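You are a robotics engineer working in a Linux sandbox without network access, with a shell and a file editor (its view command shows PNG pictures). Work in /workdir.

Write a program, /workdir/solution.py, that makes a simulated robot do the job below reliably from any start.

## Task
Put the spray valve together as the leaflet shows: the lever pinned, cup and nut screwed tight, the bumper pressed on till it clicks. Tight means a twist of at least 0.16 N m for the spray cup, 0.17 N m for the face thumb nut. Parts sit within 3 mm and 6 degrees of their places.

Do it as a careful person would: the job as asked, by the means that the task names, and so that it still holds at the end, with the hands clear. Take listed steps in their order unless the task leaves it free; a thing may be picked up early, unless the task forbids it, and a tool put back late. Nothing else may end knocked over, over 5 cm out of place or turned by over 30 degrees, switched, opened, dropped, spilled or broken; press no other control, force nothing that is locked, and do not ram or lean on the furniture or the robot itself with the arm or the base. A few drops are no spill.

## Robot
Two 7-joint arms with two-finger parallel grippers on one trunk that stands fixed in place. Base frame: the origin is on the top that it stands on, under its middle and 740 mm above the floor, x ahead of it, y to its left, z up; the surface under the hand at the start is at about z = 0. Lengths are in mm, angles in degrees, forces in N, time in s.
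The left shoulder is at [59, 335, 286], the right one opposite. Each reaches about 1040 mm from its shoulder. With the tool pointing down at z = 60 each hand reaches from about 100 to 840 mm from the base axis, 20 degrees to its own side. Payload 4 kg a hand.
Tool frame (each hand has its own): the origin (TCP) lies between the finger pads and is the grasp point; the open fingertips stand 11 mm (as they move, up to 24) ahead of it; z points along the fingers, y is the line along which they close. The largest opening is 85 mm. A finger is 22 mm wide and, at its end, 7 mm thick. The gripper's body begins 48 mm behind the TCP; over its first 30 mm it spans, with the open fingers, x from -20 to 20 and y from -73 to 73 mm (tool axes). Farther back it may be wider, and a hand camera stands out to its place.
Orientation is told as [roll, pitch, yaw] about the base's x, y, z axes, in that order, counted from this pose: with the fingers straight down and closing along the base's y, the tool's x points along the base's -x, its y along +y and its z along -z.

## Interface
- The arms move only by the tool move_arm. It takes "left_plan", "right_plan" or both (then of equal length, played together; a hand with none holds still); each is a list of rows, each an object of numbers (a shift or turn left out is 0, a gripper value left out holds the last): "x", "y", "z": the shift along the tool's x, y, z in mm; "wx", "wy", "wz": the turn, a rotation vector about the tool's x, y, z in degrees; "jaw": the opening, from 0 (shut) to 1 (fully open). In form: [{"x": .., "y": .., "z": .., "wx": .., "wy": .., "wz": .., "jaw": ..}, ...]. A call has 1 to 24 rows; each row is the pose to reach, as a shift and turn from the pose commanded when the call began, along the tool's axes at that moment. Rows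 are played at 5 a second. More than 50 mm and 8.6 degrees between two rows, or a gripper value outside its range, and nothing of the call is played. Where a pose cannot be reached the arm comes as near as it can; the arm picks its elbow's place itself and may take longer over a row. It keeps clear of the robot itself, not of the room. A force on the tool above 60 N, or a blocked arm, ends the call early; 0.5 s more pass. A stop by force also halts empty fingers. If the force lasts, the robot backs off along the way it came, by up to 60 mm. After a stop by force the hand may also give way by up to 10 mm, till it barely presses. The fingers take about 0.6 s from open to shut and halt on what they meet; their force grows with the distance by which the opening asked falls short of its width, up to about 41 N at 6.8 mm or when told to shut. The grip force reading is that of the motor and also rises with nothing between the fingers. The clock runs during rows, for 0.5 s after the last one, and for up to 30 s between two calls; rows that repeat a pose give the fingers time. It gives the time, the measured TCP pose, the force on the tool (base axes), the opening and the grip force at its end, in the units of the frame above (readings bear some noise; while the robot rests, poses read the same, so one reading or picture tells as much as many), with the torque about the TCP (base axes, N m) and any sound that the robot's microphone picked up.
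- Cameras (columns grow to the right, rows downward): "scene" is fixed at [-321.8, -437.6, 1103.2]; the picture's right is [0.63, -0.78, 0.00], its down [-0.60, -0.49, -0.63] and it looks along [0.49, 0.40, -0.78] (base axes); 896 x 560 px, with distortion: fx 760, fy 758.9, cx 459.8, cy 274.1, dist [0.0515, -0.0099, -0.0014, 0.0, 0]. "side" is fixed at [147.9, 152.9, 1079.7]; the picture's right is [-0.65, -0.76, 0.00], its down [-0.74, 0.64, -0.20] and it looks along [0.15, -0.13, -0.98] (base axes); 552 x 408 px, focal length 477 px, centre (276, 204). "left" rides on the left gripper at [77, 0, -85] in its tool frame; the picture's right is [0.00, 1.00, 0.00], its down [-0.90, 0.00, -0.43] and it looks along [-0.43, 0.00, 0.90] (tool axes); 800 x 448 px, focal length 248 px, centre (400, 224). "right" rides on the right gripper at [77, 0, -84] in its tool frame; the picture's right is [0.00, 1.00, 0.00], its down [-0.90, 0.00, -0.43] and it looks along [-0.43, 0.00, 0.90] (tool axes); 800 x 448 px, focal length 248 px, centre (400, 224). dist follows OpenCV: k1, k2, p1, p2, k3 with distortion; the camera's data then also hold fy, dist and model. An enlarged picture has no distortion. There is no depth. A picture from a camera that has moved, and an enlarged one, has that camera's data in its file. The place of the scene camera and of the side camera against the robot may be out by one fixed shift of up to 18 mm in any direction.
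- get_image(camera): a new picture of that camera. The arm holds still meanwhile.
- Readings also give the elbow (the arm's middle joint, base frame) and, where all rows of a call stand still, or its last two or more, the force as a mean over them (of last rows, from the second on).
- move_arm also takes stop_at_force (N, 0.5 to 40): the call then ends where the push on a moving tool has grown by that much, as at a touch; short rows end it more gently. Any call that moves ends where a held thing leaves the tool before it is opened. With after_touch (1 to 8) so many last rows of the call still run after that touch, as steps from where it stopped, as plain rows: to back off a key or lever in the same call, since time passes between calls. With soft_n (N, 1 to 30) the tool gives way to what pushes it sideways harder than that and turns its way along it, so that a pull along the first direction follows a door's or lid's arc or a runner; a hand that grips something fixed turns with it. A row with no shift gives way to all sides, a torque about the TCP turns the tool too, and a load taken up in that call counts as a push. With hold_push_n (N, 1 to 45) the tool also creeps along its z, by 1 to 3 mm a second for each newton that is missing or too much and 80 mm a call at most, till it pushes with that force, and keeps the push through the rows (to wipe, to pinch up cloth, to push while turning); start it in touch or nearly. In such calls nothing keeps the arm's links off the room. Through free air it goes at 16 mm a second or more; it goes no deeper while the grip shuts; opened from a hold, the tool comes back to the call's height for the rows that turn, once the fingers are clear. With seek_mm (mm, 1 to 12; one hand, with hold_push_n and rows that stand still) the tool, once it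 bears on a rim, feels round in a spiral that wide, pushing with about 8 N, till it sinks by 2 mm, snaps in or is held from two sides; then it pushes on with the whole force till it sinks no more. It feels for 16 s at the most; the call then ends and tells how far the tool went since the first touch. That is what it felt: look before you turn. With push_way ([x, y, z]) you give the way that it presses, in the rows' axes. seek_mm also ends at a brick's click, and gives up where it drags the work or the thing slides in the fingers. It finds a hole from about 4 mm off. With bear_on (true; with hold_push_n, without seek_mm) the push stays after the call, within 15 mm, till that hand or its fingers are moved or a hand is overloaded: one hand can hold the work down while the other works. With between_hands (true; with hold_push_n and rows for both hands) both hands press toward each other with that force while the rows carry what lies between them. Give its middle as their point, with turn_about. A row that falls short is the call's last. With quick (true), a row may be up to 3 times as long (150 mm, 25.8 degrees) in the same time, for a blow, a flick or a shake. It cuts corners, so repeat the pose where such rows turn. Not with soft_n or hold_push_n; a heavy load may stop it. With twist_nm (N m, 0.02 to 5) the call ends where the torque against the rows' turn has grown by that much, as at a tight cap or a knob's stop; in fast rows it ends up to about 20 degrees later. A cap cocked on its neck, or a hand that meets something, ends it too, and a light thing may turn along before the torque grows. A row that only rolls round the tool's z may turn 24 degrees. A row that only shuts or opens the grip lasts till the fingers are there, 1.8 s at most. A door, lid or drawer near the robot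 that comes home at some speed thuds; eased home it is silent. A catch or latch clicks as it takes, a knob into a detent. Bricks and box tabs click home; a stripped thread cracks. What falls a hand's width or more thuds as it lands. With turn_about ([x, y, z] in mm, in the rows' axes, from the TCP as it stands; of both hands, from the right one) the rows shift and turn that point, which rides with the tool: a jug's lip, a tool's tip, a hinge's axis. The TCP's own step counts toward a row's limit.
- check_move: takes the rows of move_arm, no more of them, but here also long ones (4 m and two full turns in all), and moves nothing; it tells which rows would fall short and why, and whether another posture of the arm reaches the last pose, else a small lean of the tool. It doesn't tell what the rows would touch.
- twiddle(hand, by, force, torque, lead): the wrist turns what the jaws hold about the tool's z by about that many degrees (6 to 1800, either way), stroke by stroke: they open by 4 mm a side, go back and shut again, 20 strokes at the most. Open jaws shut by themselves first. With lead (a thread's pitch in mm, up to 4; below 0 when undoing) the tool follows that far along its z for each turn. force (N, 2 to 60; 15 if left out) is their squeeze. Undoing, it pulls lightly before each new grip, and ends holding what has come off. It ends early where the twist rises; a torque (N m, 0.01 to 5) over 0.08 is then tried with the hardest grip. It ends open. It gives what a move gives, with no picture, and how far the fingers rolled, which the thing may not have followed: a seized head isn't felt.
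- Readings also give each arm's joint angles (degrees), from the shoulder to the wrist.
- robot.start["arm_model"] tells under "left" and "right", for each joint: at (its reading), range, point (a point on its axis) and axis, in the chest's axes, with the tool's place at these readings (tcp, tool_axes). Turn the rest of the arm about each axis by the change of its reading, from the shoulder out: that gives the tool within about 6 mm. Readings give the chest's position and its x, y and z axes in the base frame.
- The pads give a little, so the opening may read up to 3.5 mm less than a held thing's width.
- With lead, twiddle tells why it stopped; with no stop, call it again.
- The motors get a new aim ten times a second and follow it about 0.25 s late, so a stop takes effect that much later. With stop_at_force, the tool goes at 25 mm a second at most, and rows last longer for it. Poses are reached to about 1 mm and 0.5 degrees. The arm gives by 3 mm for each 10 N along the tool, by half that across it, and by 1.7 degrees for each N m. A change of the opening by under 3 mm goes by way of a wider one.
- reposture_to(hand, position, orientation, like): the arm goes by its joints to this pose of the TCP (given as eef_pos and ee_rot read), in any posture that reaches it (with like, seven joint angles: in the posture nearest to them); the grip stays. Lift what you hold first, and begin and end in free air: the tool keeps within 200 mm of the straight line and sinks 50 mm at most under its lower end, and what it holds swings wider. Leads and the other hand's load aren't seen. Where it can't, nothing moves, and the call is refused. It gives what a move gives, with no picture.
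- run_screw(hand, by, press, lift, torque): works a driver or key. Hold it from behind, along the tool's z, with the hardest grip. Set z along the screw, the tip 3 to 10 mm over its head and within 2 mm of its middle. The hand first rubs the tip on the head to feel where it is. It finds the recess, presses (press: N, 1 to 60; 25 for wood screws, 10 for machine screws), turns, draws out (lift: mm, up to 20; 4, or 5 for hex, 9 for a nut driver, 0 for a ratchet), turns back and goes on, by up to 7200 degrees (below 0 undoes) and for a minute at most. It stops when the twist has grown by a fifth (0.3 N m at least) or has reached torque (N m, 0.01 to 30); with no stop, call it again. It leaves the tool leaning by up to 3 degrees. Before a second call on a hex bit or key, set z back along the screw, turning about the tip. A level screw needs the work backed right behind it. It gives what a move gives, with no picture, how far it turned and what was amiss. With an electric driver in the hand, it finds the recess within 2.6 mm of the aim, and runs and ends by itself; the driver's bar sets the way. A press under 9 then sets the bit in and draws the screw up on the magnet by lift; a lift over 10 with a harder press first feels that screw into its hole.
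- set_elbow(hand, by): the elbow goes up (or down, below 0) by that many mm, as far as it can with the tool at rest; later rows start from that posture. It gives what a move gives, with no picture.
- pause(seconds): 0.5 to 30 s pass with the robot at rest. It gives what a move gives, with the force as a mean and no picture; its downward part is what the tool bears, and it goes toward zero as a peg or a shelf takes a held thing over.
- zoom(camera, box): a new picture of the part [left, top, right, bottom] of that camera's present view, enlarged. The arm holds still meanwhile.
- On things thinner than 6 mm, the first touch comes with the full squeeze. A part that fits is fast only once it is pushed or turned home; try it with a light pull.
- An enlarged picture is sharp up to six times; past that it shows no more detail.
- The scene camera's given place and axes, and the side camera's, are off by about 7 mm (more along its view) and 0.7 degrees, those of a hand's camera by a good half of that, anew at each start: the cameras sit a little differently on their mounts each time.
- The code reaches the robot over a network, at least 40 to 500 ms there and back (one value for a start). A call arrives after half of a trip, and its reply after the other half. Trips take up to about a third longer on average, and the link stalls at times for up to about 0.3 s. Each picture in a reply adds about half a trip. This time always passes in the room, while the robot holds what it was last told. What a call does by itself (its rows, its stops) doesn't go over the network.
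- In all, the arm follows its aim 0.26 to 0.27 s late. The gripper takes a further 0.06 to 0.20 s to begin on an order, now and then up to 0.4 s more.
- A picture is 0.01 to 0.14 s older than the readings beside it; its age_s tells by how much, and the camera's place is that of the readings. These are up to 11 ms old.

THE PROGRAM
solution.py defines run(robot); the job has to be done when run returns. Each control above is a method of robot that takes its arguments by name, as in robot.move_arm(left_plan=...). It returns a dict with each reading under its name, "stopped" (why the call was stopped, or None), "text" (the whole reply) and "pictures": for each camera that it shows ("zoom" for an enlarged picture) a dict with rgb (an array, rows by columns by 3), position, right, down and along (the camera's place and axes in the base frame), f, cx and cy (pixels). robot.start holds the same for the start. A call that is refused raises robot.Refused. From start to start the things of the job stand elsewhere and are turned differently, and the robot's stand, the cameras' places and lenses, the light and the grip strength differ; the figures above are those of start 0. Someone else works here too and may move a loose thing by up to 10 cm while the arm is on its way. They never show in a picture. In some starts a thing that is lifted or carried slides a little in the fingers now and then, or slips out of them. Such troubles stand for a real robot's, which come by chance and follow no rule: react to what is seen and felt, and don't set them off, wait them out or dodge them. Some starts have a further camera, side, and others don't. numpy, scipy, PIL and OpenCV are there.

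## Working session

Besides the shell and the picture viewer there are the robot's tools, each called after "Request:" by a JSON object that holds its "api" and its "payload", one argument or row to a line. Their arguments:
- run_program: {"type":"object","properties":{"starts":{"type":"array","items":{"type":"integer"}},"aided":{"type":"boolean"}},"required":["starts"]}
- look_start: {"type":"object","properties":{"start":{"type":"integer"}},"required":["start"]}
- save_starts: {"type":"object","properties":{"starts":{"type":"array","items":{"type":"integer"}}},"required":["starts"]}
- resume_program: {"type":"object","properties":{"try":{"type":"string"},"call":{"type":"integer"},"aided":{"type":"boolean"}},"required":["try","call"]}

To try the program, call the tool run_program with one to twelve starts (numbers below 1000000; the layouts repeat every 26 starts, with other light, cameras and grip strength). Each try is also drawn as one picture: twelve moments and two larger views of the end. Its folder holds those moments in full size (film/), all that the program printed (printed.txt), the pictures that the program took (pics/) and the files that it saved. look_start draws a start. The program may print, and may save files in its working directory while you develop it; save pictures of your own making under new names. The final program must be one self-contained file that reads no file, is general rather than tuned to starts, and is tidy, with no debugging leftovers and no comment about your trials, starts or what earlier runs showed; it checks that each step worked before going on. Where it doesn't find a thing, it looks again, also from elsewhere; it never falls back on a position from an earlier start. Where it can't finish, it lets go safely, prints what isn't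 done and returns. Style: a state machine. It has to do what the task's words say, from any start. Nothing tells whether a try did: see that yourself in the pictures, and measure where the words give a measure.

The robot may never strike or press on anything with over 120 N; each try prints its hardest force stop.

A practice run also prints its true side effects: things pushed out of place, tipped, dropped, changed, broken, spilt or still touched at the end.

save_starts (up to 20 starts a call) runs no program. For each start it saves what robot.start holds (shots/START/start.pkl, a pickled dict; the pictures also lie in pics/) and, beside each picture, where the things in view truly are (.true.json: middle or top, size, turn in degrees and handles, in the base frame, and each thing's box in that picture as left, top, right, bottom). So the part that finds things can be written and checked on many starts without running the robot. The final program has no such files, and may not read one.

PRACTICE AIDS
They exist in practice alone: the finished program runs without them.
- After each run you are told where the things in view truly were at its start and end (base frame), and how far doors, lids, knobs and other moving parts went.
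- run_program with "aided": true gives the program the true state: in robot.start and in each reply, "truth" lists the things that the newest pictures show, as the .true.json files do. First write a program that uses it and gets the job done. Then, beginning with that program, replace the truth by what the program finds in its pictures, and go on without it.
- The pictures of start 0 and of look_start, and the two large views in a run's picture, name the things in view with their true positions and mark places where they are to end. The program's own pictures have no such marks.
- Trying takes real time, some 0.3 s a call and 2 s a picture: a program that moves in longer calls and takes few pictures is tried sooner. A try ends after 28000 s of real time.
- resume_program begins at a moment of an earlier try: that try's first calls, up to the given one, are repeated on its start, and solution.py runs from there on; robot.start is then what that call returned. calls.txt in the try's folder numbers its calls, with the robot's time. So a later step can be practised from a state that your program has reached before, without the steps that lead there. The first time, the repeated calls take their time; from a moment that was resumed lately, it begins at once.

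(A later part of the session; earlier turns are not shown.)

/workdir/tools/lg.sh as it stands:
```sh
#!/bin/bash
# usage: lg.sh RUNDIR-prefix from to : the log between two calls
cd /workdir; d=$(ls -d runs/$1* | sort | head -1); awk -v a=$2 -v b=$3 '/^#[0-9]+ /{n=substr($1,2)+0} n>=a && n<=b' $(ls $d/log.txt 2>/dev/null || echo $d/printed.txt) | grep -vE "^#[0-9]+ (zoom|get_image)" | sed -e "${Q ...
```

```bash
cd /workdir; W=165 tools/lg.sh 053_start5 165 355 | grep -vE "^  FIND" | awk '!/^#[0-9]+ mv [lr]1  /' | cut -c1-160 | sed -n '1,130p'
```

```text
#165 rp r  p=[435.3,-21.7,320.0] r=[0,0,18] F=[0.7,0.6,0.1] w=0 t=387
#166 rp r  p=[285.4,-237.1,118.3] r=[0,0,-175] F=[-0.2,0.3,0.2] w=0 t=395
#169 rp r  p=[320.1,-289.3,83.7] r=[0,0,-175] F=[0.2,0.8,-1.1] w=23.0 t=399
  SEE lever [168, 170] sp=[6,6,4,0,0,6] sup=0.58 merit=0.46 moved=[0.1,-0.6,-1.1]/[0,0,-0.1] err=[1.1,-0.1,-1.4] tilt=90
  SEE lever [168, 170] sp=[2,2,0,0,0,2] sup=0.55 merit=0.44 moved=[0,0.1,0]/[0,0,-0.1] err=[1.0,-0.1,-0.3] tilt=90
  PLAN squeeze lever right cost=92 cam=5 open=23 tcp=[321.5,-289.8,38.0]
#171 mv r8 sf4.0 p=[319.2,-291.1,46.3] r=[0,0,-175] F=[0.2,1.0,0.3] w=23.0 t=404
#174 mv r6 sf4.0 p=[320.3,-290.1,37.8] r=[0,0,-175] F=[-0.6,0.2,0] w=23.0 t=408
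  SEE lever [175] sp=[2,2,0,0,0,0] sup=0.57 merit=0.31 moved=[-0.1,-0.3,0]/[0,0,0] err=[1.0,-0.3,-0.3] tilt=90
#177 mv r3 sf8.0 p=[320.0,-290.6,83.9] r=[0,0,-176] F=[0.8,0,0.1] w=10.0 t=412
  PLAN pivot pin left cost=83 cam=11 open=29 tcp=[268.3,328.4,37.8]
#178 rp r  p=[358.5,-490.6,376.2] r=[0,0,180] F=[0.4,-0.1,-1.3] w=10.0 t=417
#179 rp l  p=[203.5,315.3,115.8] r=[0,-20,-169] F=[-0.1,-0.7,0.3] w=12.1 t=420
#182 rp l  p=[267.5,328.3,79.9] r=[0,-20,-169] F=[-0.7,-0.8,0.1] w=28.9 t=423
  SEE pin [181, 183] sp=[6,6,4,0,0,10] sup=0.65 merit=0.44 moved=[0.7,-0.6,0]/[0,0,0.1] err=[0,-0.2,-0.3] tilt=90
  PLAN pivot pin left cost=76 cam=11 open=29 tcp=[268.9,327.8,37.8]
#184 mv l7 sf4.0 p=[269.0,328.4,45.4] r=[0,-20,-169] F=[0,-0.9,0.5] w=28.9 t=428
#187 mv l6 sf4.0 p=[267.8,327.2,37.5] r=[0,-20,-169] F=[0,-0.1,-0.7] w=28.9 t=431
  SEE pin [188] sp=[2,2,0,0,0,0] sup=0.60 merit=0.33 moved=[0.3,-0.1,0]/[0,0,0] err=[0.3,-0.3,-0.3] tilt=90
#190 mv l3 sf8.0 p=[268.2,328.2,81.0] r=[0,-20,-169] F=[-0.4,0,-0.6] w=15.5 t=436
#191 rp l  p=[359.5,490.6,376.8] r=[0,0,-180] F=[-0.9,-0.6,-0.6] w=15.5 t=439
#192 reposture_to REFUSED [502,-88,131] [90,26,0] [-19,70,-15,101,-74,79,-129] it found no way there; nothing moved
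#192 rp r  p=[451.4,-245.8,212.7] r=[17,-50,85] F=[0.7,-1.0,-0.9] w=10.0 t=445
#193 rp r  p=[502.7,-88.1,130.8] r=[90,25,0] F=[0.1,-0.2,-0.7] w=10.0 t=450
#194 rp r  p=[501.8,-37.4,130.9] r=[90,25,0] F=[0.8,-0.2,-0.5] w=10.0 t=452
#195 rp l  p=[375.4,-65.8,215.2] r=[0,-20,-90] F=[0.5,-0.1,-0.5] w=15.5 t=459
#196 mv r2 sf6.0 p=[484.1,-38.2,131.1] r=[90,25,0] F=[0.3,-1.0,0.7] w=10.0 t=461
  SEE body [197, 198] sp=[4,4,2,0,0,3] sup=0.64 merit=0.62 moved=[0.4,0.1,-0.5]/[0,0,0.1] err=[0.4,-0.2,-0.5] tilt=0 dyaw=0.3
  SEE lever [199, 200] sp=[1,1,1,1,1,1] sup=0.49 merit=0.49 moved=[0.2,0.3,-0.1]/[-0.2,0.3,0] err=[-0.8,0.1,0.4] tilt=60
  SEE lever [199, 200] sp=[5,1,5,2,6,2] sup=0.50 merit=0.50 moved=[0.2,-0.1,-0.2]/[-0.7,0.6,0] err=[-0.8,-0.2,0.3] tilt=60
#202 mv r19 sf3.0 p=[479.4,-39.1,129.0] r=[90,26,1] F=[1.7,0.1,-0.3] w=10.0 t=469 STOP: row 8 force
#203 mv r15 sf3.0 p=[479.4,-39.6,129.8] r=[90,26,1] F=[0.4,0.3,-0.3] w=10.0 t=470 STOP: row 3 force
#204 mv r1 sf6.0 p=[483.1,-38.7,129.4] r=[90,26,1] F=[-0.2,0.2,-0.4] w=10.0 t=471
#206 mv r18 sf3.0 p=[479.6,-36.4,129.3] r=[90,25,1] F=[0.1,0.1,-0.3] w=10.0 t=475 STOP: row 8 force
#207 mv r15 sf3.0 p=[479.5,-37.4,129.1] r=[90,25,0] F=[0.2,0.2,-0.9] w=10.0 t=476 STOP: row 4 force
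#208 mv r1 sf6.0 p=[482.9,-36.4,130.0] r=[90,25,1] F=[-0.6,0.3,-0.5] w=10.0 t=477
#210 mv r19 sf3.0 p=[479.5,-40.1,130.2] r=[90,26,1] F=[-0.3,0.5,0.5] w=10.0 t=480 STOP: row 7 force
#211 mv r15 sf3.0 p=[479.6,-40.4,130.2] r=[90,26,1] F=[0.5,-0.3,-0.5] w=10.0 t=482 STOP: row 3 force
#212 mv r1 sf6.0 p=[483.3,-39.7,130.4] r=[90,26,1] F=[-0.3,-0.6,-0.9] w=10.0 t=483
#213 mv r2  p=[482.6,-35.0,131.4] r=[90,25,1] F=[-0.6,-0.1,-0.4] w=10.0 t=484
#214 mv r18 sf3.0 p=[479.9,-35.1,130.8] r=[90,25,1] F=[0.2,0.1,-0.4] w=10.0 t=486 STOP: row 7 force
#215 mv r16 sf3.0 p=[479.8,-35.4,130.4] r=[90,25,1] F=[1.4,0.1,-0.3] w=10.0 t=487 STOP: row 3 force
#216 mv r1 sf6.0 p=[483.3,-34.9,129.9] r=[90,25,1] F=[0,-0.4,-0.3] w=10.0 t=488
#217 mv r2  p=[483.4,-40.6,130.0] r=[90,25,1] F=[-0.6,-0.3,-1.3] w=10.0 t=490
#218 mv r19 sf3.0 p=[479.4,-40.8,130.1] r=[90,26,0] F=[0,0,-0.4] w=10.0 t=492 STOP: row 8 force
#219 mv r15 sf3.0 p=[479.1,-41.5,129.7] r=[90,26,0] F=[0.5,0.2,0.4] w=10.0 t=493 STOP: row 4 force
#220 mv r1 sf6.0 p=[483.3,-40.9,129.2] r=[90,25,1] F=[-0.3,-0.2,0] w=10.0 t=494
In pin_lever: the lever does not go between the hinge's ears
STATE recover pivot pin call=220 t=494 real=763 ring[1,-1,22]/0 cart[22,0,130]/90
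#221 mv l1 sf8.0 p=[376.4,-66.0,216.1] r=[0,-20,-90] F=[-0.2,0.2,-0.9] w=15.5 t=495
#222 mv l4 sf8.0 p=[377.5,-66.3,286.7] r=[0,-20,-90] F=[0.8,0.3,0] w=15.5 t=499
#223 mv r2 sf8.0 p=[503.6,-38.4,131.0] r=[90,25,1] F=[0.2,0.8,-0.5] w=10.0 t=500
#224 rp l  p=[360.5,489.8,376.2] r=[0,0,180] F=[0.5,-0.3,0.5] w=15.5 t=508
#225 rp r  p=[504.4,-89.2,130.8] r=[90,25,1] F=[0.2,0.4,-1.5] w=10.0 t=510
#226 reposture_to REFUSED [360,-491,376] [0,0,180] [-93,28,-101,90,27,95,-7] it found no way there; nothing moved
#226 rp r  p=[391.3,-256.9,314.0] r=[8,-68,105] F=[0.5,0.2,-1.1] w=10.0 t=515
#227 rp r  p=[360.7,-490.4,375.4] r=[0,0,180] F=[0,-0.9,-0.8] w=10.0 t=520
STATE survey pivot pin call=227 t=520 real=797 ring[1,-1,22]/0 cart[22,0,130]/90
#228 rp l  p=[299.8,230.1,470.5] r=[0,0,0] F=[-0.1,0.9,0.4] w=15.5 t=527
#234 rp r  p=[300.2,-230.7,469.6] r=[0,0,0] F=[0.5,-0.5,-0.7] w=10.0 t=537
STATE stand_body valve body call=239 t=537 real=861 ring[1,-1,22]/0 cart[22,0,130]/90
#240 rp r  p=[360.8,-490.7,376.8] r=[0,0,-180] F=[-0.2,0.1,-1.0] w=10.0 t=576
#241 rp l  p=[441.4,-135.5,70.8] r=[0,-20,0] F=[0,0.2,0.6] w=15.5 t=581
#242 mv l9 sf2.5 p=[440.8,-136.6,35.8] r=[0,-20,0] F=[-0.1,-0.4,0.1] w=15.5 t=584
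#243 mv l8 sf2.5 p=[440.3,-136.3,29.9] r=[0,-20,0] F=[0.3,0.1,0.1] w=15.5 t=586 STOP: row 7 force
#244 mv l2  p=[440.4,-136.3,29.8] r=[0,-20,0] F=[-0.5,-0.1,0.3] w=29.9 t=587
#245 mv l3 sf8.0 p=[441.5,-134.1,70.7] r=[0,-20,0] F=[-0.5,0.4,-0.2] w=29.9 t=590
#246 rp l  p=[424.7,-133.6,118.3] r=[0,-20,0] F=[0.1,0.6,0.2] w=29.9 t=595
#247 rp l  p=[360.2,489.4,376.4] r=[0,0,180] F=[0.1,0.1,0.6] w=29.9 t=599
#248 rp r  p=[496.4,-397.0,76.6] r=[0,0,-86] F=[-0.6,0.3,-0.8] w=10.0 t=602
#249 mv r10 sf2.5 p=[496.1,-396.9,37.6] r=[0,0,-86] F=[1.0,0.3,-0.2] w=10.0 t=605
#250 mv r8 sf2.5 p=[496.5,-397.2,34.5] r=[0,0,-86] F=[0,0.2,0] w=10.0 t=607 STOP: row 5 force
#251 mv r2  p=[495.8,-397.1,34.6] r=[0,0,-86] F=[0.5,-0.3,-0.7] w=24.0 t=608
#252 mv r3 sf8.0 p=[496.7,-396.5,76.4] r=[0,0,-86] F=[0.1,0.2,-0.4] w=24.0 t=611
  PLAN valve body right cost=15 cam=-180 open=55 tcp=[338.4,-21.2,139.5]
#253 rp r  p=[403.7,-20.4,270.4] r=[0,0,0] F=[-0.2,-0.1,0.2] w=24.0 t=614
#256 rp r  p=[338.5,-21.0,234.5] r=[0,0,0] F=[0.2,0,0] w=54.8 t=618
  SEE body [255, 257] sp=[6,6,0,0,0,6] sup=0.50 merit=0.47 moved=[0.1,0.1,0]/[0,0,0.3] err=[0.5,-0.1,-0.5] tilt=0 dyaw=0.6
  SEE body [255, 257] sp=[2,2,0,0,0,2] sup=0.49 merit=0.46 moved=[0,0,0]/[0,0,0] err=[0.5,-0.1,0] tilt=0 dyaw=0.6
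  PLAN valve body right cost=8 cam=-179 open=55 tcp=[338.5,-21.1,140.0]
#258 mv r18 sf4.0 p=[338.6,-20.4,148.1] r=[0,0,0] F=[-0.4,0.2,-0.3] w=54.8 t=625
#260 mv r6 sf4.0 p=[338.1,-21.8,140.9] r=[0,0,0] F=[-1.3,0.1,-0.5] w=54.8 t=628
  SEE body [261] sp=[2,2,0,0,0,0] sup=0.49 merit=0.46 moved=[0,0,0]/[0,0,0] err=[0.5,-0.2,0] tilt=0 dyaw=0.6
#263 mv r4 hold_push=20.0 push_way=[0,0,-1.0] p=[339.0,-21.1,141.8] r=[0,0,0] F=[-1.4,-0.7,-25.3] w=30.2 t=632
#264 mv r2  p=[339.0,-19.8,140.9] r=[0,0,0] F=[0.1,-0.1,-1.2] w=54.5 t=634
#265 mv r5 sf8.0 p=[338.6,-22.3,246.4] r=[0,0,0] F=[-0.2,0.2,0.8] w=54.5 t=639
#267 rp r  p=[404.0,-21.7,281.0] r=[0,0,0] F=[-0.1,-0.4,0.1] w=54.5 t=641
  SEE body [266, 268] sp=[6,6,0,0,0,6] sup=0.50 merit=0.46 moved=[1.0,1.2,0]/[0,0,0.2] err=[0.4,0.3,0] tilt=0 dyaw=0.7
STATE pin_lever pivot pin call=268 t=641 real=1009 ring[1,-1,22]/0 cart[22,0,130]/90
  PLAN squeeze lever right cost=49 cam=94 open=23 tcp=[496.1,-397.4,30.0]
#269 rp r  p=[501.4,-462.3,110.7] r=[0,0,-86] F=[0,0,0.3] w=54.5 t=649
#272 rp r  p=[495.5,-397.3,75.9] r=[0,0,-86] F=[-0.3,-0.2,0.2] w=22.8 t=652
  SEE lever [271, 273] sp=[6,6,4,0,0,6] sup=0.65 merit=0.62 moved=[0,0.7,-0.8]/[0,0,0] err=[0.4,0.9,-1.0] tilt=90
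  SEE lever [271, 273] sp=[2,2,0,0,0,2] sup=0.63 merit=0.60 moved=[0,0,0]/[0,0,0] err=[0.5,0.8,-0.2] tilt=90
  PLAN squeeze lever right cost=43 cam=94 open=23 tcp=[496.2,-396.7,30.0]
#274 mv r8 sf4.0 p=[495.1,-397.7,38.8] r=[0,0,-86] F=[0.4,-0.3,0.3] w=22.8 t=657
#275 mv r6 sf4.0 p=[494.9,-398.3,29.4] r=[0,0,-86] F=[0.1,0.7,0.2] w=22.8 t=659
  SEE lever [276] sp=[2,2,0,0,0,0] sup=0.58 merit=0.53 moved=[0,-0.1,0]/[0,0,0] err=[0.4,0.8,-0.2] tilt=90
#278 mv r3 sf8.0 p=[496.7,-398.0,75.5] r=[0,0,-86] F=[0,-0.2,-0.7] w=10.0 t=664
  PLAN pivot pin left cost=36 cam=-180 open=29 tcp=[447.2,-135.8,26.6]
#279 rp r  p=[359.6,-491.7,376.3] r=[0,0,180] F=[0,0.3,-1.2] w=10.0 t=668
#280 rp l  p=[511.8,-136.0,107.7] r=[0,0,0] F=[-0.5,0.2,0.9] w=29.9 t=673
#282 rp l  p=[446.8,-136.2,72.7] r=[0,0,0] F=[0.9,-0.1,-0.4] w=29.9 t=675
  SEE pin [281, 283] sp=[6,6,4,0,6,10] sup=0.53 merit=0.51 moved=[1.1,-0.4,-0.3]/[0,1.1,0.2] err=[-0.5,-0.2,-0.5] tilt=90
  SEE pin [281, 283] sp=[6,6,4,10,10,10] sup=0.55 merit=0.53 moved=[0,0,-0.1]/[1.8,0.1,-0.1] err=[-0.5,-0.2,-0.5] tilt=90
  SEE pin [281, 283] sp=[6,6,4,10,10,10] sup=0.55 merit=0.53 moved=[1.1,-0.4,-0.4]/[1.9,1.1,0.1] err=[-0.5,-0.2,-0.5] tilt=90
  SEE pin [281, 283] sp=[2,2,0,0,0,2] sup=0.53 merit=0.51 moved=[0,0,0]/[0,0,0] err=[-0.5,-0.2,-0.3] tilt=90
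  PLAN pivot pin left cost=24 cam=-180 open=29 tcp=[447.9,-136.1,26.5]
#284 mv l8 sf4.0 p=[449.1,-136.0,35.0] r=[0,-1,0] F=[-0.1,0.5,0.1] w=29.9 t=683
#288 mv l5 sf4.0 p=[447.9,-135.8,27.8] r=[0,-1,0] F=[-1.5,0.7,-0.1] w=29.9 t=688
  SEE pin [289] sp=[2,2,0,0,0,0] sup=0.62 merit=0.58 moved=[-0.2,-0.1,0]/[0,0,0] err=[-0.7,-0.3,-0.3] tilt=90
#291 mv l3 sf8.0 p=[448.0,-136.1,72.6] r=[0,-1,0] F=[0,-0.3,-0.6] w=15.8 t=692
In pin_lever: the pivot pin has come to lie badly in the fingers
STATE recover pivot pin call=291 t=692 real=1081 ring[1,-1,22]/0 cart[22,0,130]/90
#292 rp l  p=[360.3,490.0,375.6] r=[0,0,180] F=[0.5,-0.9,-0.7] w=15.8 t=698
STATE survey pivot pin call=292 t=698 real=1087 ring[1,-1,22]/0 cart[22,0,130]/90
#293 rp l  p=[300.9,230.1,470.1] r=[0,0,0] F=[0.4,0.2,0] w=15.8 t=705
#299 rp r  p=[299.7,-231.4,470.4] r=[0,0,0] F=[0.8,-0.5,-0.1] w=10.0 t=714
STATE stand_body valve body call=304 t=714 real=1154 ring[1,-1,22]/0 cart[22,0,130]/90
#305 rp r  p=[360.5,-490.5,376.7] r=[0,0,180] F=[-0.3,-0.2,-0.5] w=10.0 t=750
#306 rp l  p=[492.7,-75.4,121.3] r=[0,0,0] F=[0.5,-1.0,-0.5] w=15.8 t=755
#307 rp l  p=[492.9,-74.5,71.4] r=[0,0,0] F=[-0.5,0.2,-0.4] w=15.8 t=756
#308 mv l9 sf2.5 p=[493.1,-74.7,34.5] r=[0,0,0] F=[1.3,0.3,-0.3] w=15.8 t=759
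#309 mv l8 sf2.5 p=[492.9,-76.1,30.2] r=[0,0,0] F=[-0.2,-0.4,1.0] w=15.8 t=761 STOP: row 7 force
#310 mv l2  p=[492.9,-76.0,30.2] r=[0,0,0] F=[0,0.1,-0.1] w=29.8 t=762
#311 mv l3 sf8.0 p=[493.1,-73.3,71.8] r=[0,0,0] F=[0,-0.1,0.8] w=29.8 t=765
#312 rp l  p=[359.9,490.4,376.2] r=[0,0,-180] F=[0.3,0,-0.9] w=29.8 t=774
#313 rp r  p=[475.8,-323.6,76.5] r=[0,0,-116] F=[1.0,0.1,-0.7] w=10.0 t=778
#314 mv r10 sf2.5 p=[475.9,-322.7,37.6] r=[0,0,-116] F=[0.6,-0.5,0.4] w=10.0 t=781
#315 mv r8 sf2.5 p=[476.5,-323.3,37.0] r=[0,0,-116] F=[0,-0.2,-0.2] w=10.0 t=782 STOP: row 3 force
```

```bash
cd /workdir; wc -l src/*; cat src/e_hand.py
```

```text
   127 src/a_geometry.py
    78 src/b_kinematics.py
    92 src/c_camera.py
   119 src/d_room.py
   380 src/e_hand.py
   155 src/f_shapes.py
   175 src/g_fitting.py
   100 src/h_parts.py
   205 src/i_finding.py
   123 src/j_grips.py
   238 src/k_bench.py
   166 src/l_fetching.py
    72 src/m_places.py
   534 src/n_job.py
  2564 total


# ------------------------------------------------------------------- hands

GIVE = 0.3  # mm by which the arm yields for each N


class Trouble(Exception):
    """A step did not go as planned."""


class NoWay(Trouble):
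    """A hand cannot get to a pose."""


class Misfit(Trouble):
    """A part is seen to sit badly."""


class Link:
    """The line to the robot; it keeps the newest readings."""

    def __init__(self, robot):
        self.robot = robot
        self.readings, self.sounds = dict(robot.start), []

    def call(self, name, **arguments):
        reply = getattr(self.robot, name)(**arguments)
        self.readings.update(reply)
        self.sounds += [word.strip(",;.") for line in reply["text"].splitlines() if line.startswith("heard") for word in line.split()[1:]]
        return reply


class Hand:
    def __init__(self, link, room, side):
        self.link, self.room, self.side = link, room, side
        self.other = None
        self.part, self.held, self.width = None, np.eye(4), 0.0
        self.way_out = []
        start = link.robot.start
        self.linkage = Linkage(start["arm_model"][side], np.array(start["chest position"]), side)
        self.correction = np.eye(4)
        self.bias = np.zeros(3)
        self.aim = self.reading
        self.note_bias(View(start["pictures"][side]))
        self.park = placed(pointing(0.0), self.linkage.shoulder + [300.0, 160.0 * self.linkage.out, 90.0])

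    def read(self, name):
        return self.link.readings[self.side + "_" + name]

    @property
    def reading(self):
        return from_reading(self.read("eef_pos"), self.read("ee_rot"))

    @property
    def pose(self):
        return shift(*self.bias) @ self.reading

    @property
    def joints(self):
        return np.array(self.read("joint angles"), float)

    @property
    def opening(self):
        return float(self.read("gripper_width"))

    @property
    def load(self):
        """Points on what the hand holds, in the tool frame."""
        return carry(self.held, self.part.skin[::5]) if self.part else np.zeros((0, 3))

    def grip(self, part, held):
        """Shut the fingers on a part; held: its pose in the tool frame."""
        opening = self.opening
        self.set_fingers(WIDTHS[part] - 10.0)
        if abs(self.opening - WIDTHS[part]) > 3.5:
            self.set_fingers(opening)
            raise Trouble("the fingers did not get hold of the %s" % part.name)
        self.part, self.held, self.width = part, held, self.opening

    def check_hold(self, reply):
        for hand in (self.other, self):
            told = hand is self and "left the tool" in (reply["stopped"] or "")
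            if hand.part and (told or hand.opening < hand.width - 4.0):
                name, hand.part = hand.part.name, None
                raise Trouble("the %s has left the fingers" % name)

    def note_bias(self, view):
        """A picture tells the tool's place more exactly than the pose reading does."""
        bias = (view.given @ inverse(MOUNT))[:3, 3] - self.reading[:3, 3]
        if norm(bias) < 2.5:
            self.bias = bias

    # -- moving

    def rows(self, poses, opening=None):
        rows, last = [], np.zeros(3)
        for T in poses:
            step = inverse(self.aim) @ shift(*-self.bias) @ T
            vector = turn_vector(step)
            last = min((vector + 360.0 * k * unit(vector) for k in (-1, 0, 1)), key=lambda v: norm(v - last))
            row = dict(zip(("x", "y", "z", "wx", "wy", "wz"), map(float, [*step[:3, 3], *last])))
            if opening is not None:
                row["jaw"] = float(np.clip(opening / FULL_OPENING, 0.0, 1.0))
            rows.append(row)
        return rows

    @property
    def goal(self):
        """The pose that the hand was last told to take."""
        return shift(*self.bias) @ self.aim

    def play(self, poses, opening=None, **options):
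        """Go through the poses; the reply of the last call, which may have been stopped."""
        for first in range(0, len(poses), 24):
            batch = poses[first:first + 24]
            reply = self.link.call("move_arm", **{self.side + "_plan": self.rows(batch, opening)}, **options)
            self.aim = shift(*-self.bias) @ batch[-1]
            distance, angle = apart(self.aim, self.reading)
            ended = reply["stopped"] or distance > 12.0 or angle > 5.0
            force = np.array(self.read("contact_force"))
            if ended or distance > 2.5 and norm(force) < 2.5:
                self.aim = self.reading
            elif "hold_push_n" in options:
                way = self.reading[:3, :3] @ options.get("push_way", Z)
                self.aim = shift(*-GIVE * way * (force @ way)) @ self.reading
            self.check_hold(reply)
            if ended:
                break
        return reply

    def line(self, T, step=45.0, opening=None, **options):
        return self.play(blend(self.goal, T, step, min(8.0, step)), opening, **options)

    def slide(self, vector, step=45.0, opening=None, **options):
        return self.line(shift(*vector) @ self.goal, step, opening, **options)

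    def set_fingers(self, opening, rows=1):
        return self.play([self.goal] * rows, opening)

    def approach(self, T, step=12.0, force=6.0):
        """Go straight to T, which should be free of all touch."""
        if self.line(T, step, stop_at_force=force)["stopped"] or apart(self.pose, T)[0] > 5.0:
            raise Trouble("the %s hand met something on its way" % self.side)

    def trim(self, T, across=np.zeros(3), within=0.35):
        """Take out what is left of the error at T, all of it or that across a direction."""
        for _ in range(3):
            error = T[:3, 3] - self.pose[:3, 3]
            error -= across * (error @ across)
            if norm(error) <= within:
                break
            self.slide(0.8 * error)

    def press(self, way, force, **options):
        """Creep along a way (in the base frame) until the tool pushes with that force."""
        return self.play([self.goal] * 5, hold_push_n=force, push_way=[float(v) for v in way @ self.goal[:3, :3]], **options)

    def feed(self, way, length, slack, asides):
        """Slide on, giving way at each touch; where the load sticks, try again a little aside. Whether it got far enough."""
        start, gone, asides = self.goal, 0.0, list(asides)
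        origin = self.pose[:3, 3]
        while True:
            self.slide((length - gone) * way, 1.0, stop_at_force=3.0)
            before, gone = gone, (self.pose[:3, 3] - origin) @ way
            if gone > length - slack:
                return True
            if gone < before + 1.0:
                self.slide(-gone * way, 6.0, stop_at_force=6.0)
                if not asides:
                    return False
                self.line(shift(*asides.pop(0)) @ start, 3.0)
                gone = (self.pose[:3, 3] - origin) @ way

    def release(self, opening):
        self.part = None
        self.set_fingers(opening, 2)

    def withdraw(self):
        """Leave the work by the way that was noted for it; a part that holds the hand back is let go."""
        while self.way_out:
            if self.line(self.way_out[0], 20.0, stop_at_force=8.0)["stopped"] and self.part:
                name = self.part.name
                self.release(self.opening + 8.0)
                raise Trouble("the %s does not come free" % name)
            self.way_out.pop(0)

    def work(self, name, **arguments):
        """A control that moves the hand by itself."""
        reply = self.link.call(name, hand=self.side, **arguments)
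        self.aim = self.reading
        self.check_hold(reply)
        return reply

    def solids(self, parked=False):
        """This arm and hand, as an obstacle to the other."""
        T, joints = (self.park, self.linkage.solve(self.park, [15.0])[0]) if parked else (self.pose, self.joints)
        return [*(ball(centre, 62.0) for centre in self.linkage.balls(joints)), post(T, 55, -350, -165),
                block(T, [-55, -60, -170], [97, 60, -80]), block(T, [-20, -75, -80], [20, 75, -15]),
                block(T, [-11, -self.opening / 2 - 14, -15], [11, self.opening / 2 + 14, 24]),
                *(self.part.solids(T @ self.held) if self.part else ())]

    def room_along(self, poses, joints, skin, solids):
        """How much room the hand and the arm have at each of some poses."""
        arm = clearance(np.array([self.linkage.balls(q)[3:] for q in joints]), solids, 80.0) - 50.0
        return np.minimum(clearance(np.array([carry(T, skin) for T in poses]), solids), arm)

    def halts(self, T, joints):
        """Places to halt at near a pose: drawn back, raised, or upright high above it."""
        halts = []
        for back, up in ((50, 0), (110, 0), (0, 70), (40, 130), (0, max(300.0 - T[2, 3], 40.0)), (90, 220)):
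            P = raised(T @ shift(z=-back), up)
            near = self.linkage.posture(P, joints)
            if near is not None and self.linkage.margin(near) > -5.0:
                halts.append((P, near))
        away = (T[:3, 3] - self.linkage.shoulder) * [1, 1, 0]
        for reach, height in ((np.clip(norm(away), 300.0, 560.0), 320.0), (330.0, 420.0)):
            spot = self.linkage.shoulder * [1, 1, 0] + reach * unit(away) + height * Z
            near = self.linkage.solve(placed(DOWN, spot), [15.0])[0]
            near[6] = np.clip(joints[6], -160.0, 160.0)
            halts.append((placed(self.linkage.forward(near)[0], spot), near))
        return halts

    def route(self, T, barred, least, growth):
        """The quickest way to T as a list of halts (pose and joints), or None; the room asked for grows away from its ends."""
        goal = self.linkage.posture(T, self.joints)
        if goal is None:
            return None
        skin = np.vstack([hand_skin(self.opening)[::3], self.load])
        solids = self.room.solids() + self.other.solids()
        stops = [(self.pose, self.joints), (T, goal)]
        ends = list(zip([self.pose, T], np.minimum(self.room_along(*zip(*stops), skin, solids), least)))
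        stops += self.halts(*stops[0]) + self.halts(*stops[1])
        stops.append((self.linkage.forward(self.linkage.rest)[0], self.linkage.rest))

        def clear(start, end):
            poses, joints = self.linkage.sweep(*start, *end)
            places = np.array([P[:3, 3] for P in poses])
            bulge = np.linalg.norm(places - np.linspace(places[0], places[-1], len(poses)), axis=1).max()
            if bulge > 170.0 or places[:, 2].min() < places[[0, -1], 2].min() - 40.0:
                return False
            wanted = [min(28.0, *(room + growth * np.dot(apart(P, E), [1, 2]) for E, room in ends)) - 2.0 for P in poses]
            return bool(np.all(self.room_along(poses, joints, skin, solids) >= wanted))

        postures = np.array([joints for _, joints in stops])
        lengths = np.abs(postures[:, None] - postures).max(2) + 22.0
        for start, end in barred:
            lengths[np.ix_(np.abs(postures - start).max(1) < 6.0, np.abs(postures - end).max(1) < 1.0)] = 0.0
        tried = set()
        while True:
            before = csgraph.dijkstra(lengths, indices=0, return_predecessors=True)[1]
            if before[1] < 0:
                return None
            path = [1]
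            while path[0] != 0:
                path.insert(0, before[path[0]])
            for leg in zip(path, path[1:]):
                if leg not in tried and not clear(stops[leg[0]], stops[leg[1]]):
                    lengths[leg] = lengths[leg[::-1]] = 0.0
                    break
                tried.add(leg)
            else:
                return [stops[i] for i in path[1:]]

    def drive(self, T, joints, halvings=2):
        """Go to T by the joints, in halves if the robot finds the move too wide; False if it will not."""
        position, orientation = to_reading(shift(*-self.bias) @ T)
        try:
            self.work("reposture_to", position=position, orientation=orientation, like=[float(q) for q in joints])
        except self.link.robot.Refused:
            halts = list(zip(*self.linkage.sweep(self.pose, self.joints, T, joints)))
            return halvings > 0 and all(self.drive(*halt, halvings - 1) for halt in (halts[len(halts) // 2], (T, joints)))
        distance, angle = apart(self.pose, T)
        if distance > 8.0 or angle > 4.0:
            raise Trouble("the %s arm was stopped on its way" % self.side)
        self.aim = shift(*-self.bias) @ T
        return True

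    def travel(self, T, opening=None):
        """Go to T by a way that keeps clear of the room and of the other arm."""
        barred = []
        while len(barred) < 5:
            halts = [] if max(apart(self.pose, T)) < 2.0 else self.route(T, barred, 28.0, 0.15) or self.route(T, barred, 7.0, 0.05)
            if halts is None:
                break
            for halt in halts:
                if not self.drive(*halt):
                    barred.append((self.joints, halt[1]))
                    break
            else:
                if opening is not None and abs(opening - self.opening) > 1.5:
                    self.set_fingers(opening)
                return
        raise NoWay("the %s hand finds no way to its goal" % self.side)

    def make_way(self):
        if apart(self.pose, self.park)[0] > 20.0:
            self.travel(self.park)

    def cost(self, poses, opening, solids, room=8.0, fingers=False):
        """The effort of going through some poses; infinite if the arm cannot, or if it or the hand has too little room."""
        postures = [self.linkage.posture(poses[0], self.joints)]
        for T in poses[1:]:
            if postures[-1] is not None:
                postures.append(self.linkage.posture(T, postures[-1]))
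        if postures[-1] is None or np.abs(np.diff(postures, axis=0)).max(initial=0.0) > 100.0:
            return np.inf
        margin = self.linkage.margin(np.array(postures)).min()
        skin = hand_skin(opening)
        if margin < 2.0 or self.room_along(poses, postures, skin[fingers | (skin[:, 2] < -30.0)], solids).min() < room:
            return np.inf
        return 0.15 * np.abs(postures[0] - self.joints).max() + 0.15 * max(0.0, 22.0 - margin) ** 2

    # -- looking

    def aside(self, T):
        """A pose near T from which the camera sees the same things at another angle."""
        solids = self.room.solids() + self.other.solids()
        for rise, way in itertools.product((35.0, 90.0), (180.0, 120.0, -120.0, 70.0, -70.0)):
            P = shift(*65.0 * heading(bearing(T[:3, 0]) + way) + rise * Z) @ T
            if self.cost([P], FULL_OPENING, solids, 15.0, fingers=True) < np.inf:
                return P
        return raised(T, 70.0)

    def watch(self, points, scenery):
        """Go to where the camera sees some points from the side, at a wide angle to the other hand's; whether it got there."""
        target, solids = points.mean(0), self.room.solids() + self.other.solids()
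        other_sight = unit((self.other.pose @ MOUNT)[:3, 3] - target)

        def cost(T):
            eye = (T @ MOUNT)[:3, 3]
            effort = self.cost([T], self.opening, solids, 28.0, fingers=True)
            return effort + 150.0 * hidden(points, eye, scenery).mean() + 120.0 * max(unit(eye - target) @ other_sight, 0.0) ** 2

        poses = [shift(*target) @ pointing(camera) @ turn(X, -22.0 * side) @ shift(-10.0, -140.0 * side, -105.0)
                 for camera in range(0, 360, 20) for side in (1, -1)]
        for effort, k in sorted((cost(T), k) for k, T in enumerate(poses))[:3]:
            try:
                if effort < np.inf:
                    self.travel(poses[k])
                    return True
            except NoWay:
                continue
        return False

    def zoom(self, box):
        """An enlarged picture of this hand's camera, taken at rest; a whole one without a box."""
        for _ in range(4):
            before = self.reading
            if box is None:
                picture = self.link.call("get_image", camera=self.side)["pictures"][self.side]
            else:
                picture = self.link.call("zoom", camera=self.side, box=[int(round(v)) for v in box])["pictures"]["zoom"]
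            if np.dot(apart(before, self.reading), [1.0, 2.0]) < 0.6:
                break
        view = View(picture, self.correction)
        self.note_bias(view)
        view.hand, view.tool, view.opening = self, view.given @ inverse(MOUNT), self.opening
        return view

    def look(self, points, margin=6.0):
        """A picture enlarged to hold some points and a margin round them."""
        c = carry(inverse(self.pose @ MOUNT @ self.correction), points)
        depths, middle = np.maximum(c[:, 2:], 20.0), np.array([WIDTH, HEIGHT]) / 2
        low, high = (FOCAL * (c[:, :2] - margin) / depths).min(0), (FOCAL * (c[:, :2] + margin) / depths).max(0)
        half = middle * np.clip(((high - low) / 2 / middle).max(), 1 / 6, 1.0)
        centre = np.clip(middle + (low + high) / 2, half, 2 * middle - half)
        return self.zoom([*(centre - half), *(centre + half)])

    def look_twice(self, points, first, second, opening=None):
        """Pictures of some points from two poses."""
        views = []
        for T in (first, second):
            self.travel(T, opening)
            views.append(self.look(points, 10.0))
        return views

    def overlook(self):
        """A fine view of all that lies under the hand."""
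        return mosaic(self.zoom(None), [self.zoom([u, v, u + 240, v + 135]) for u in (160, 400) for v in (0, 130)])
```

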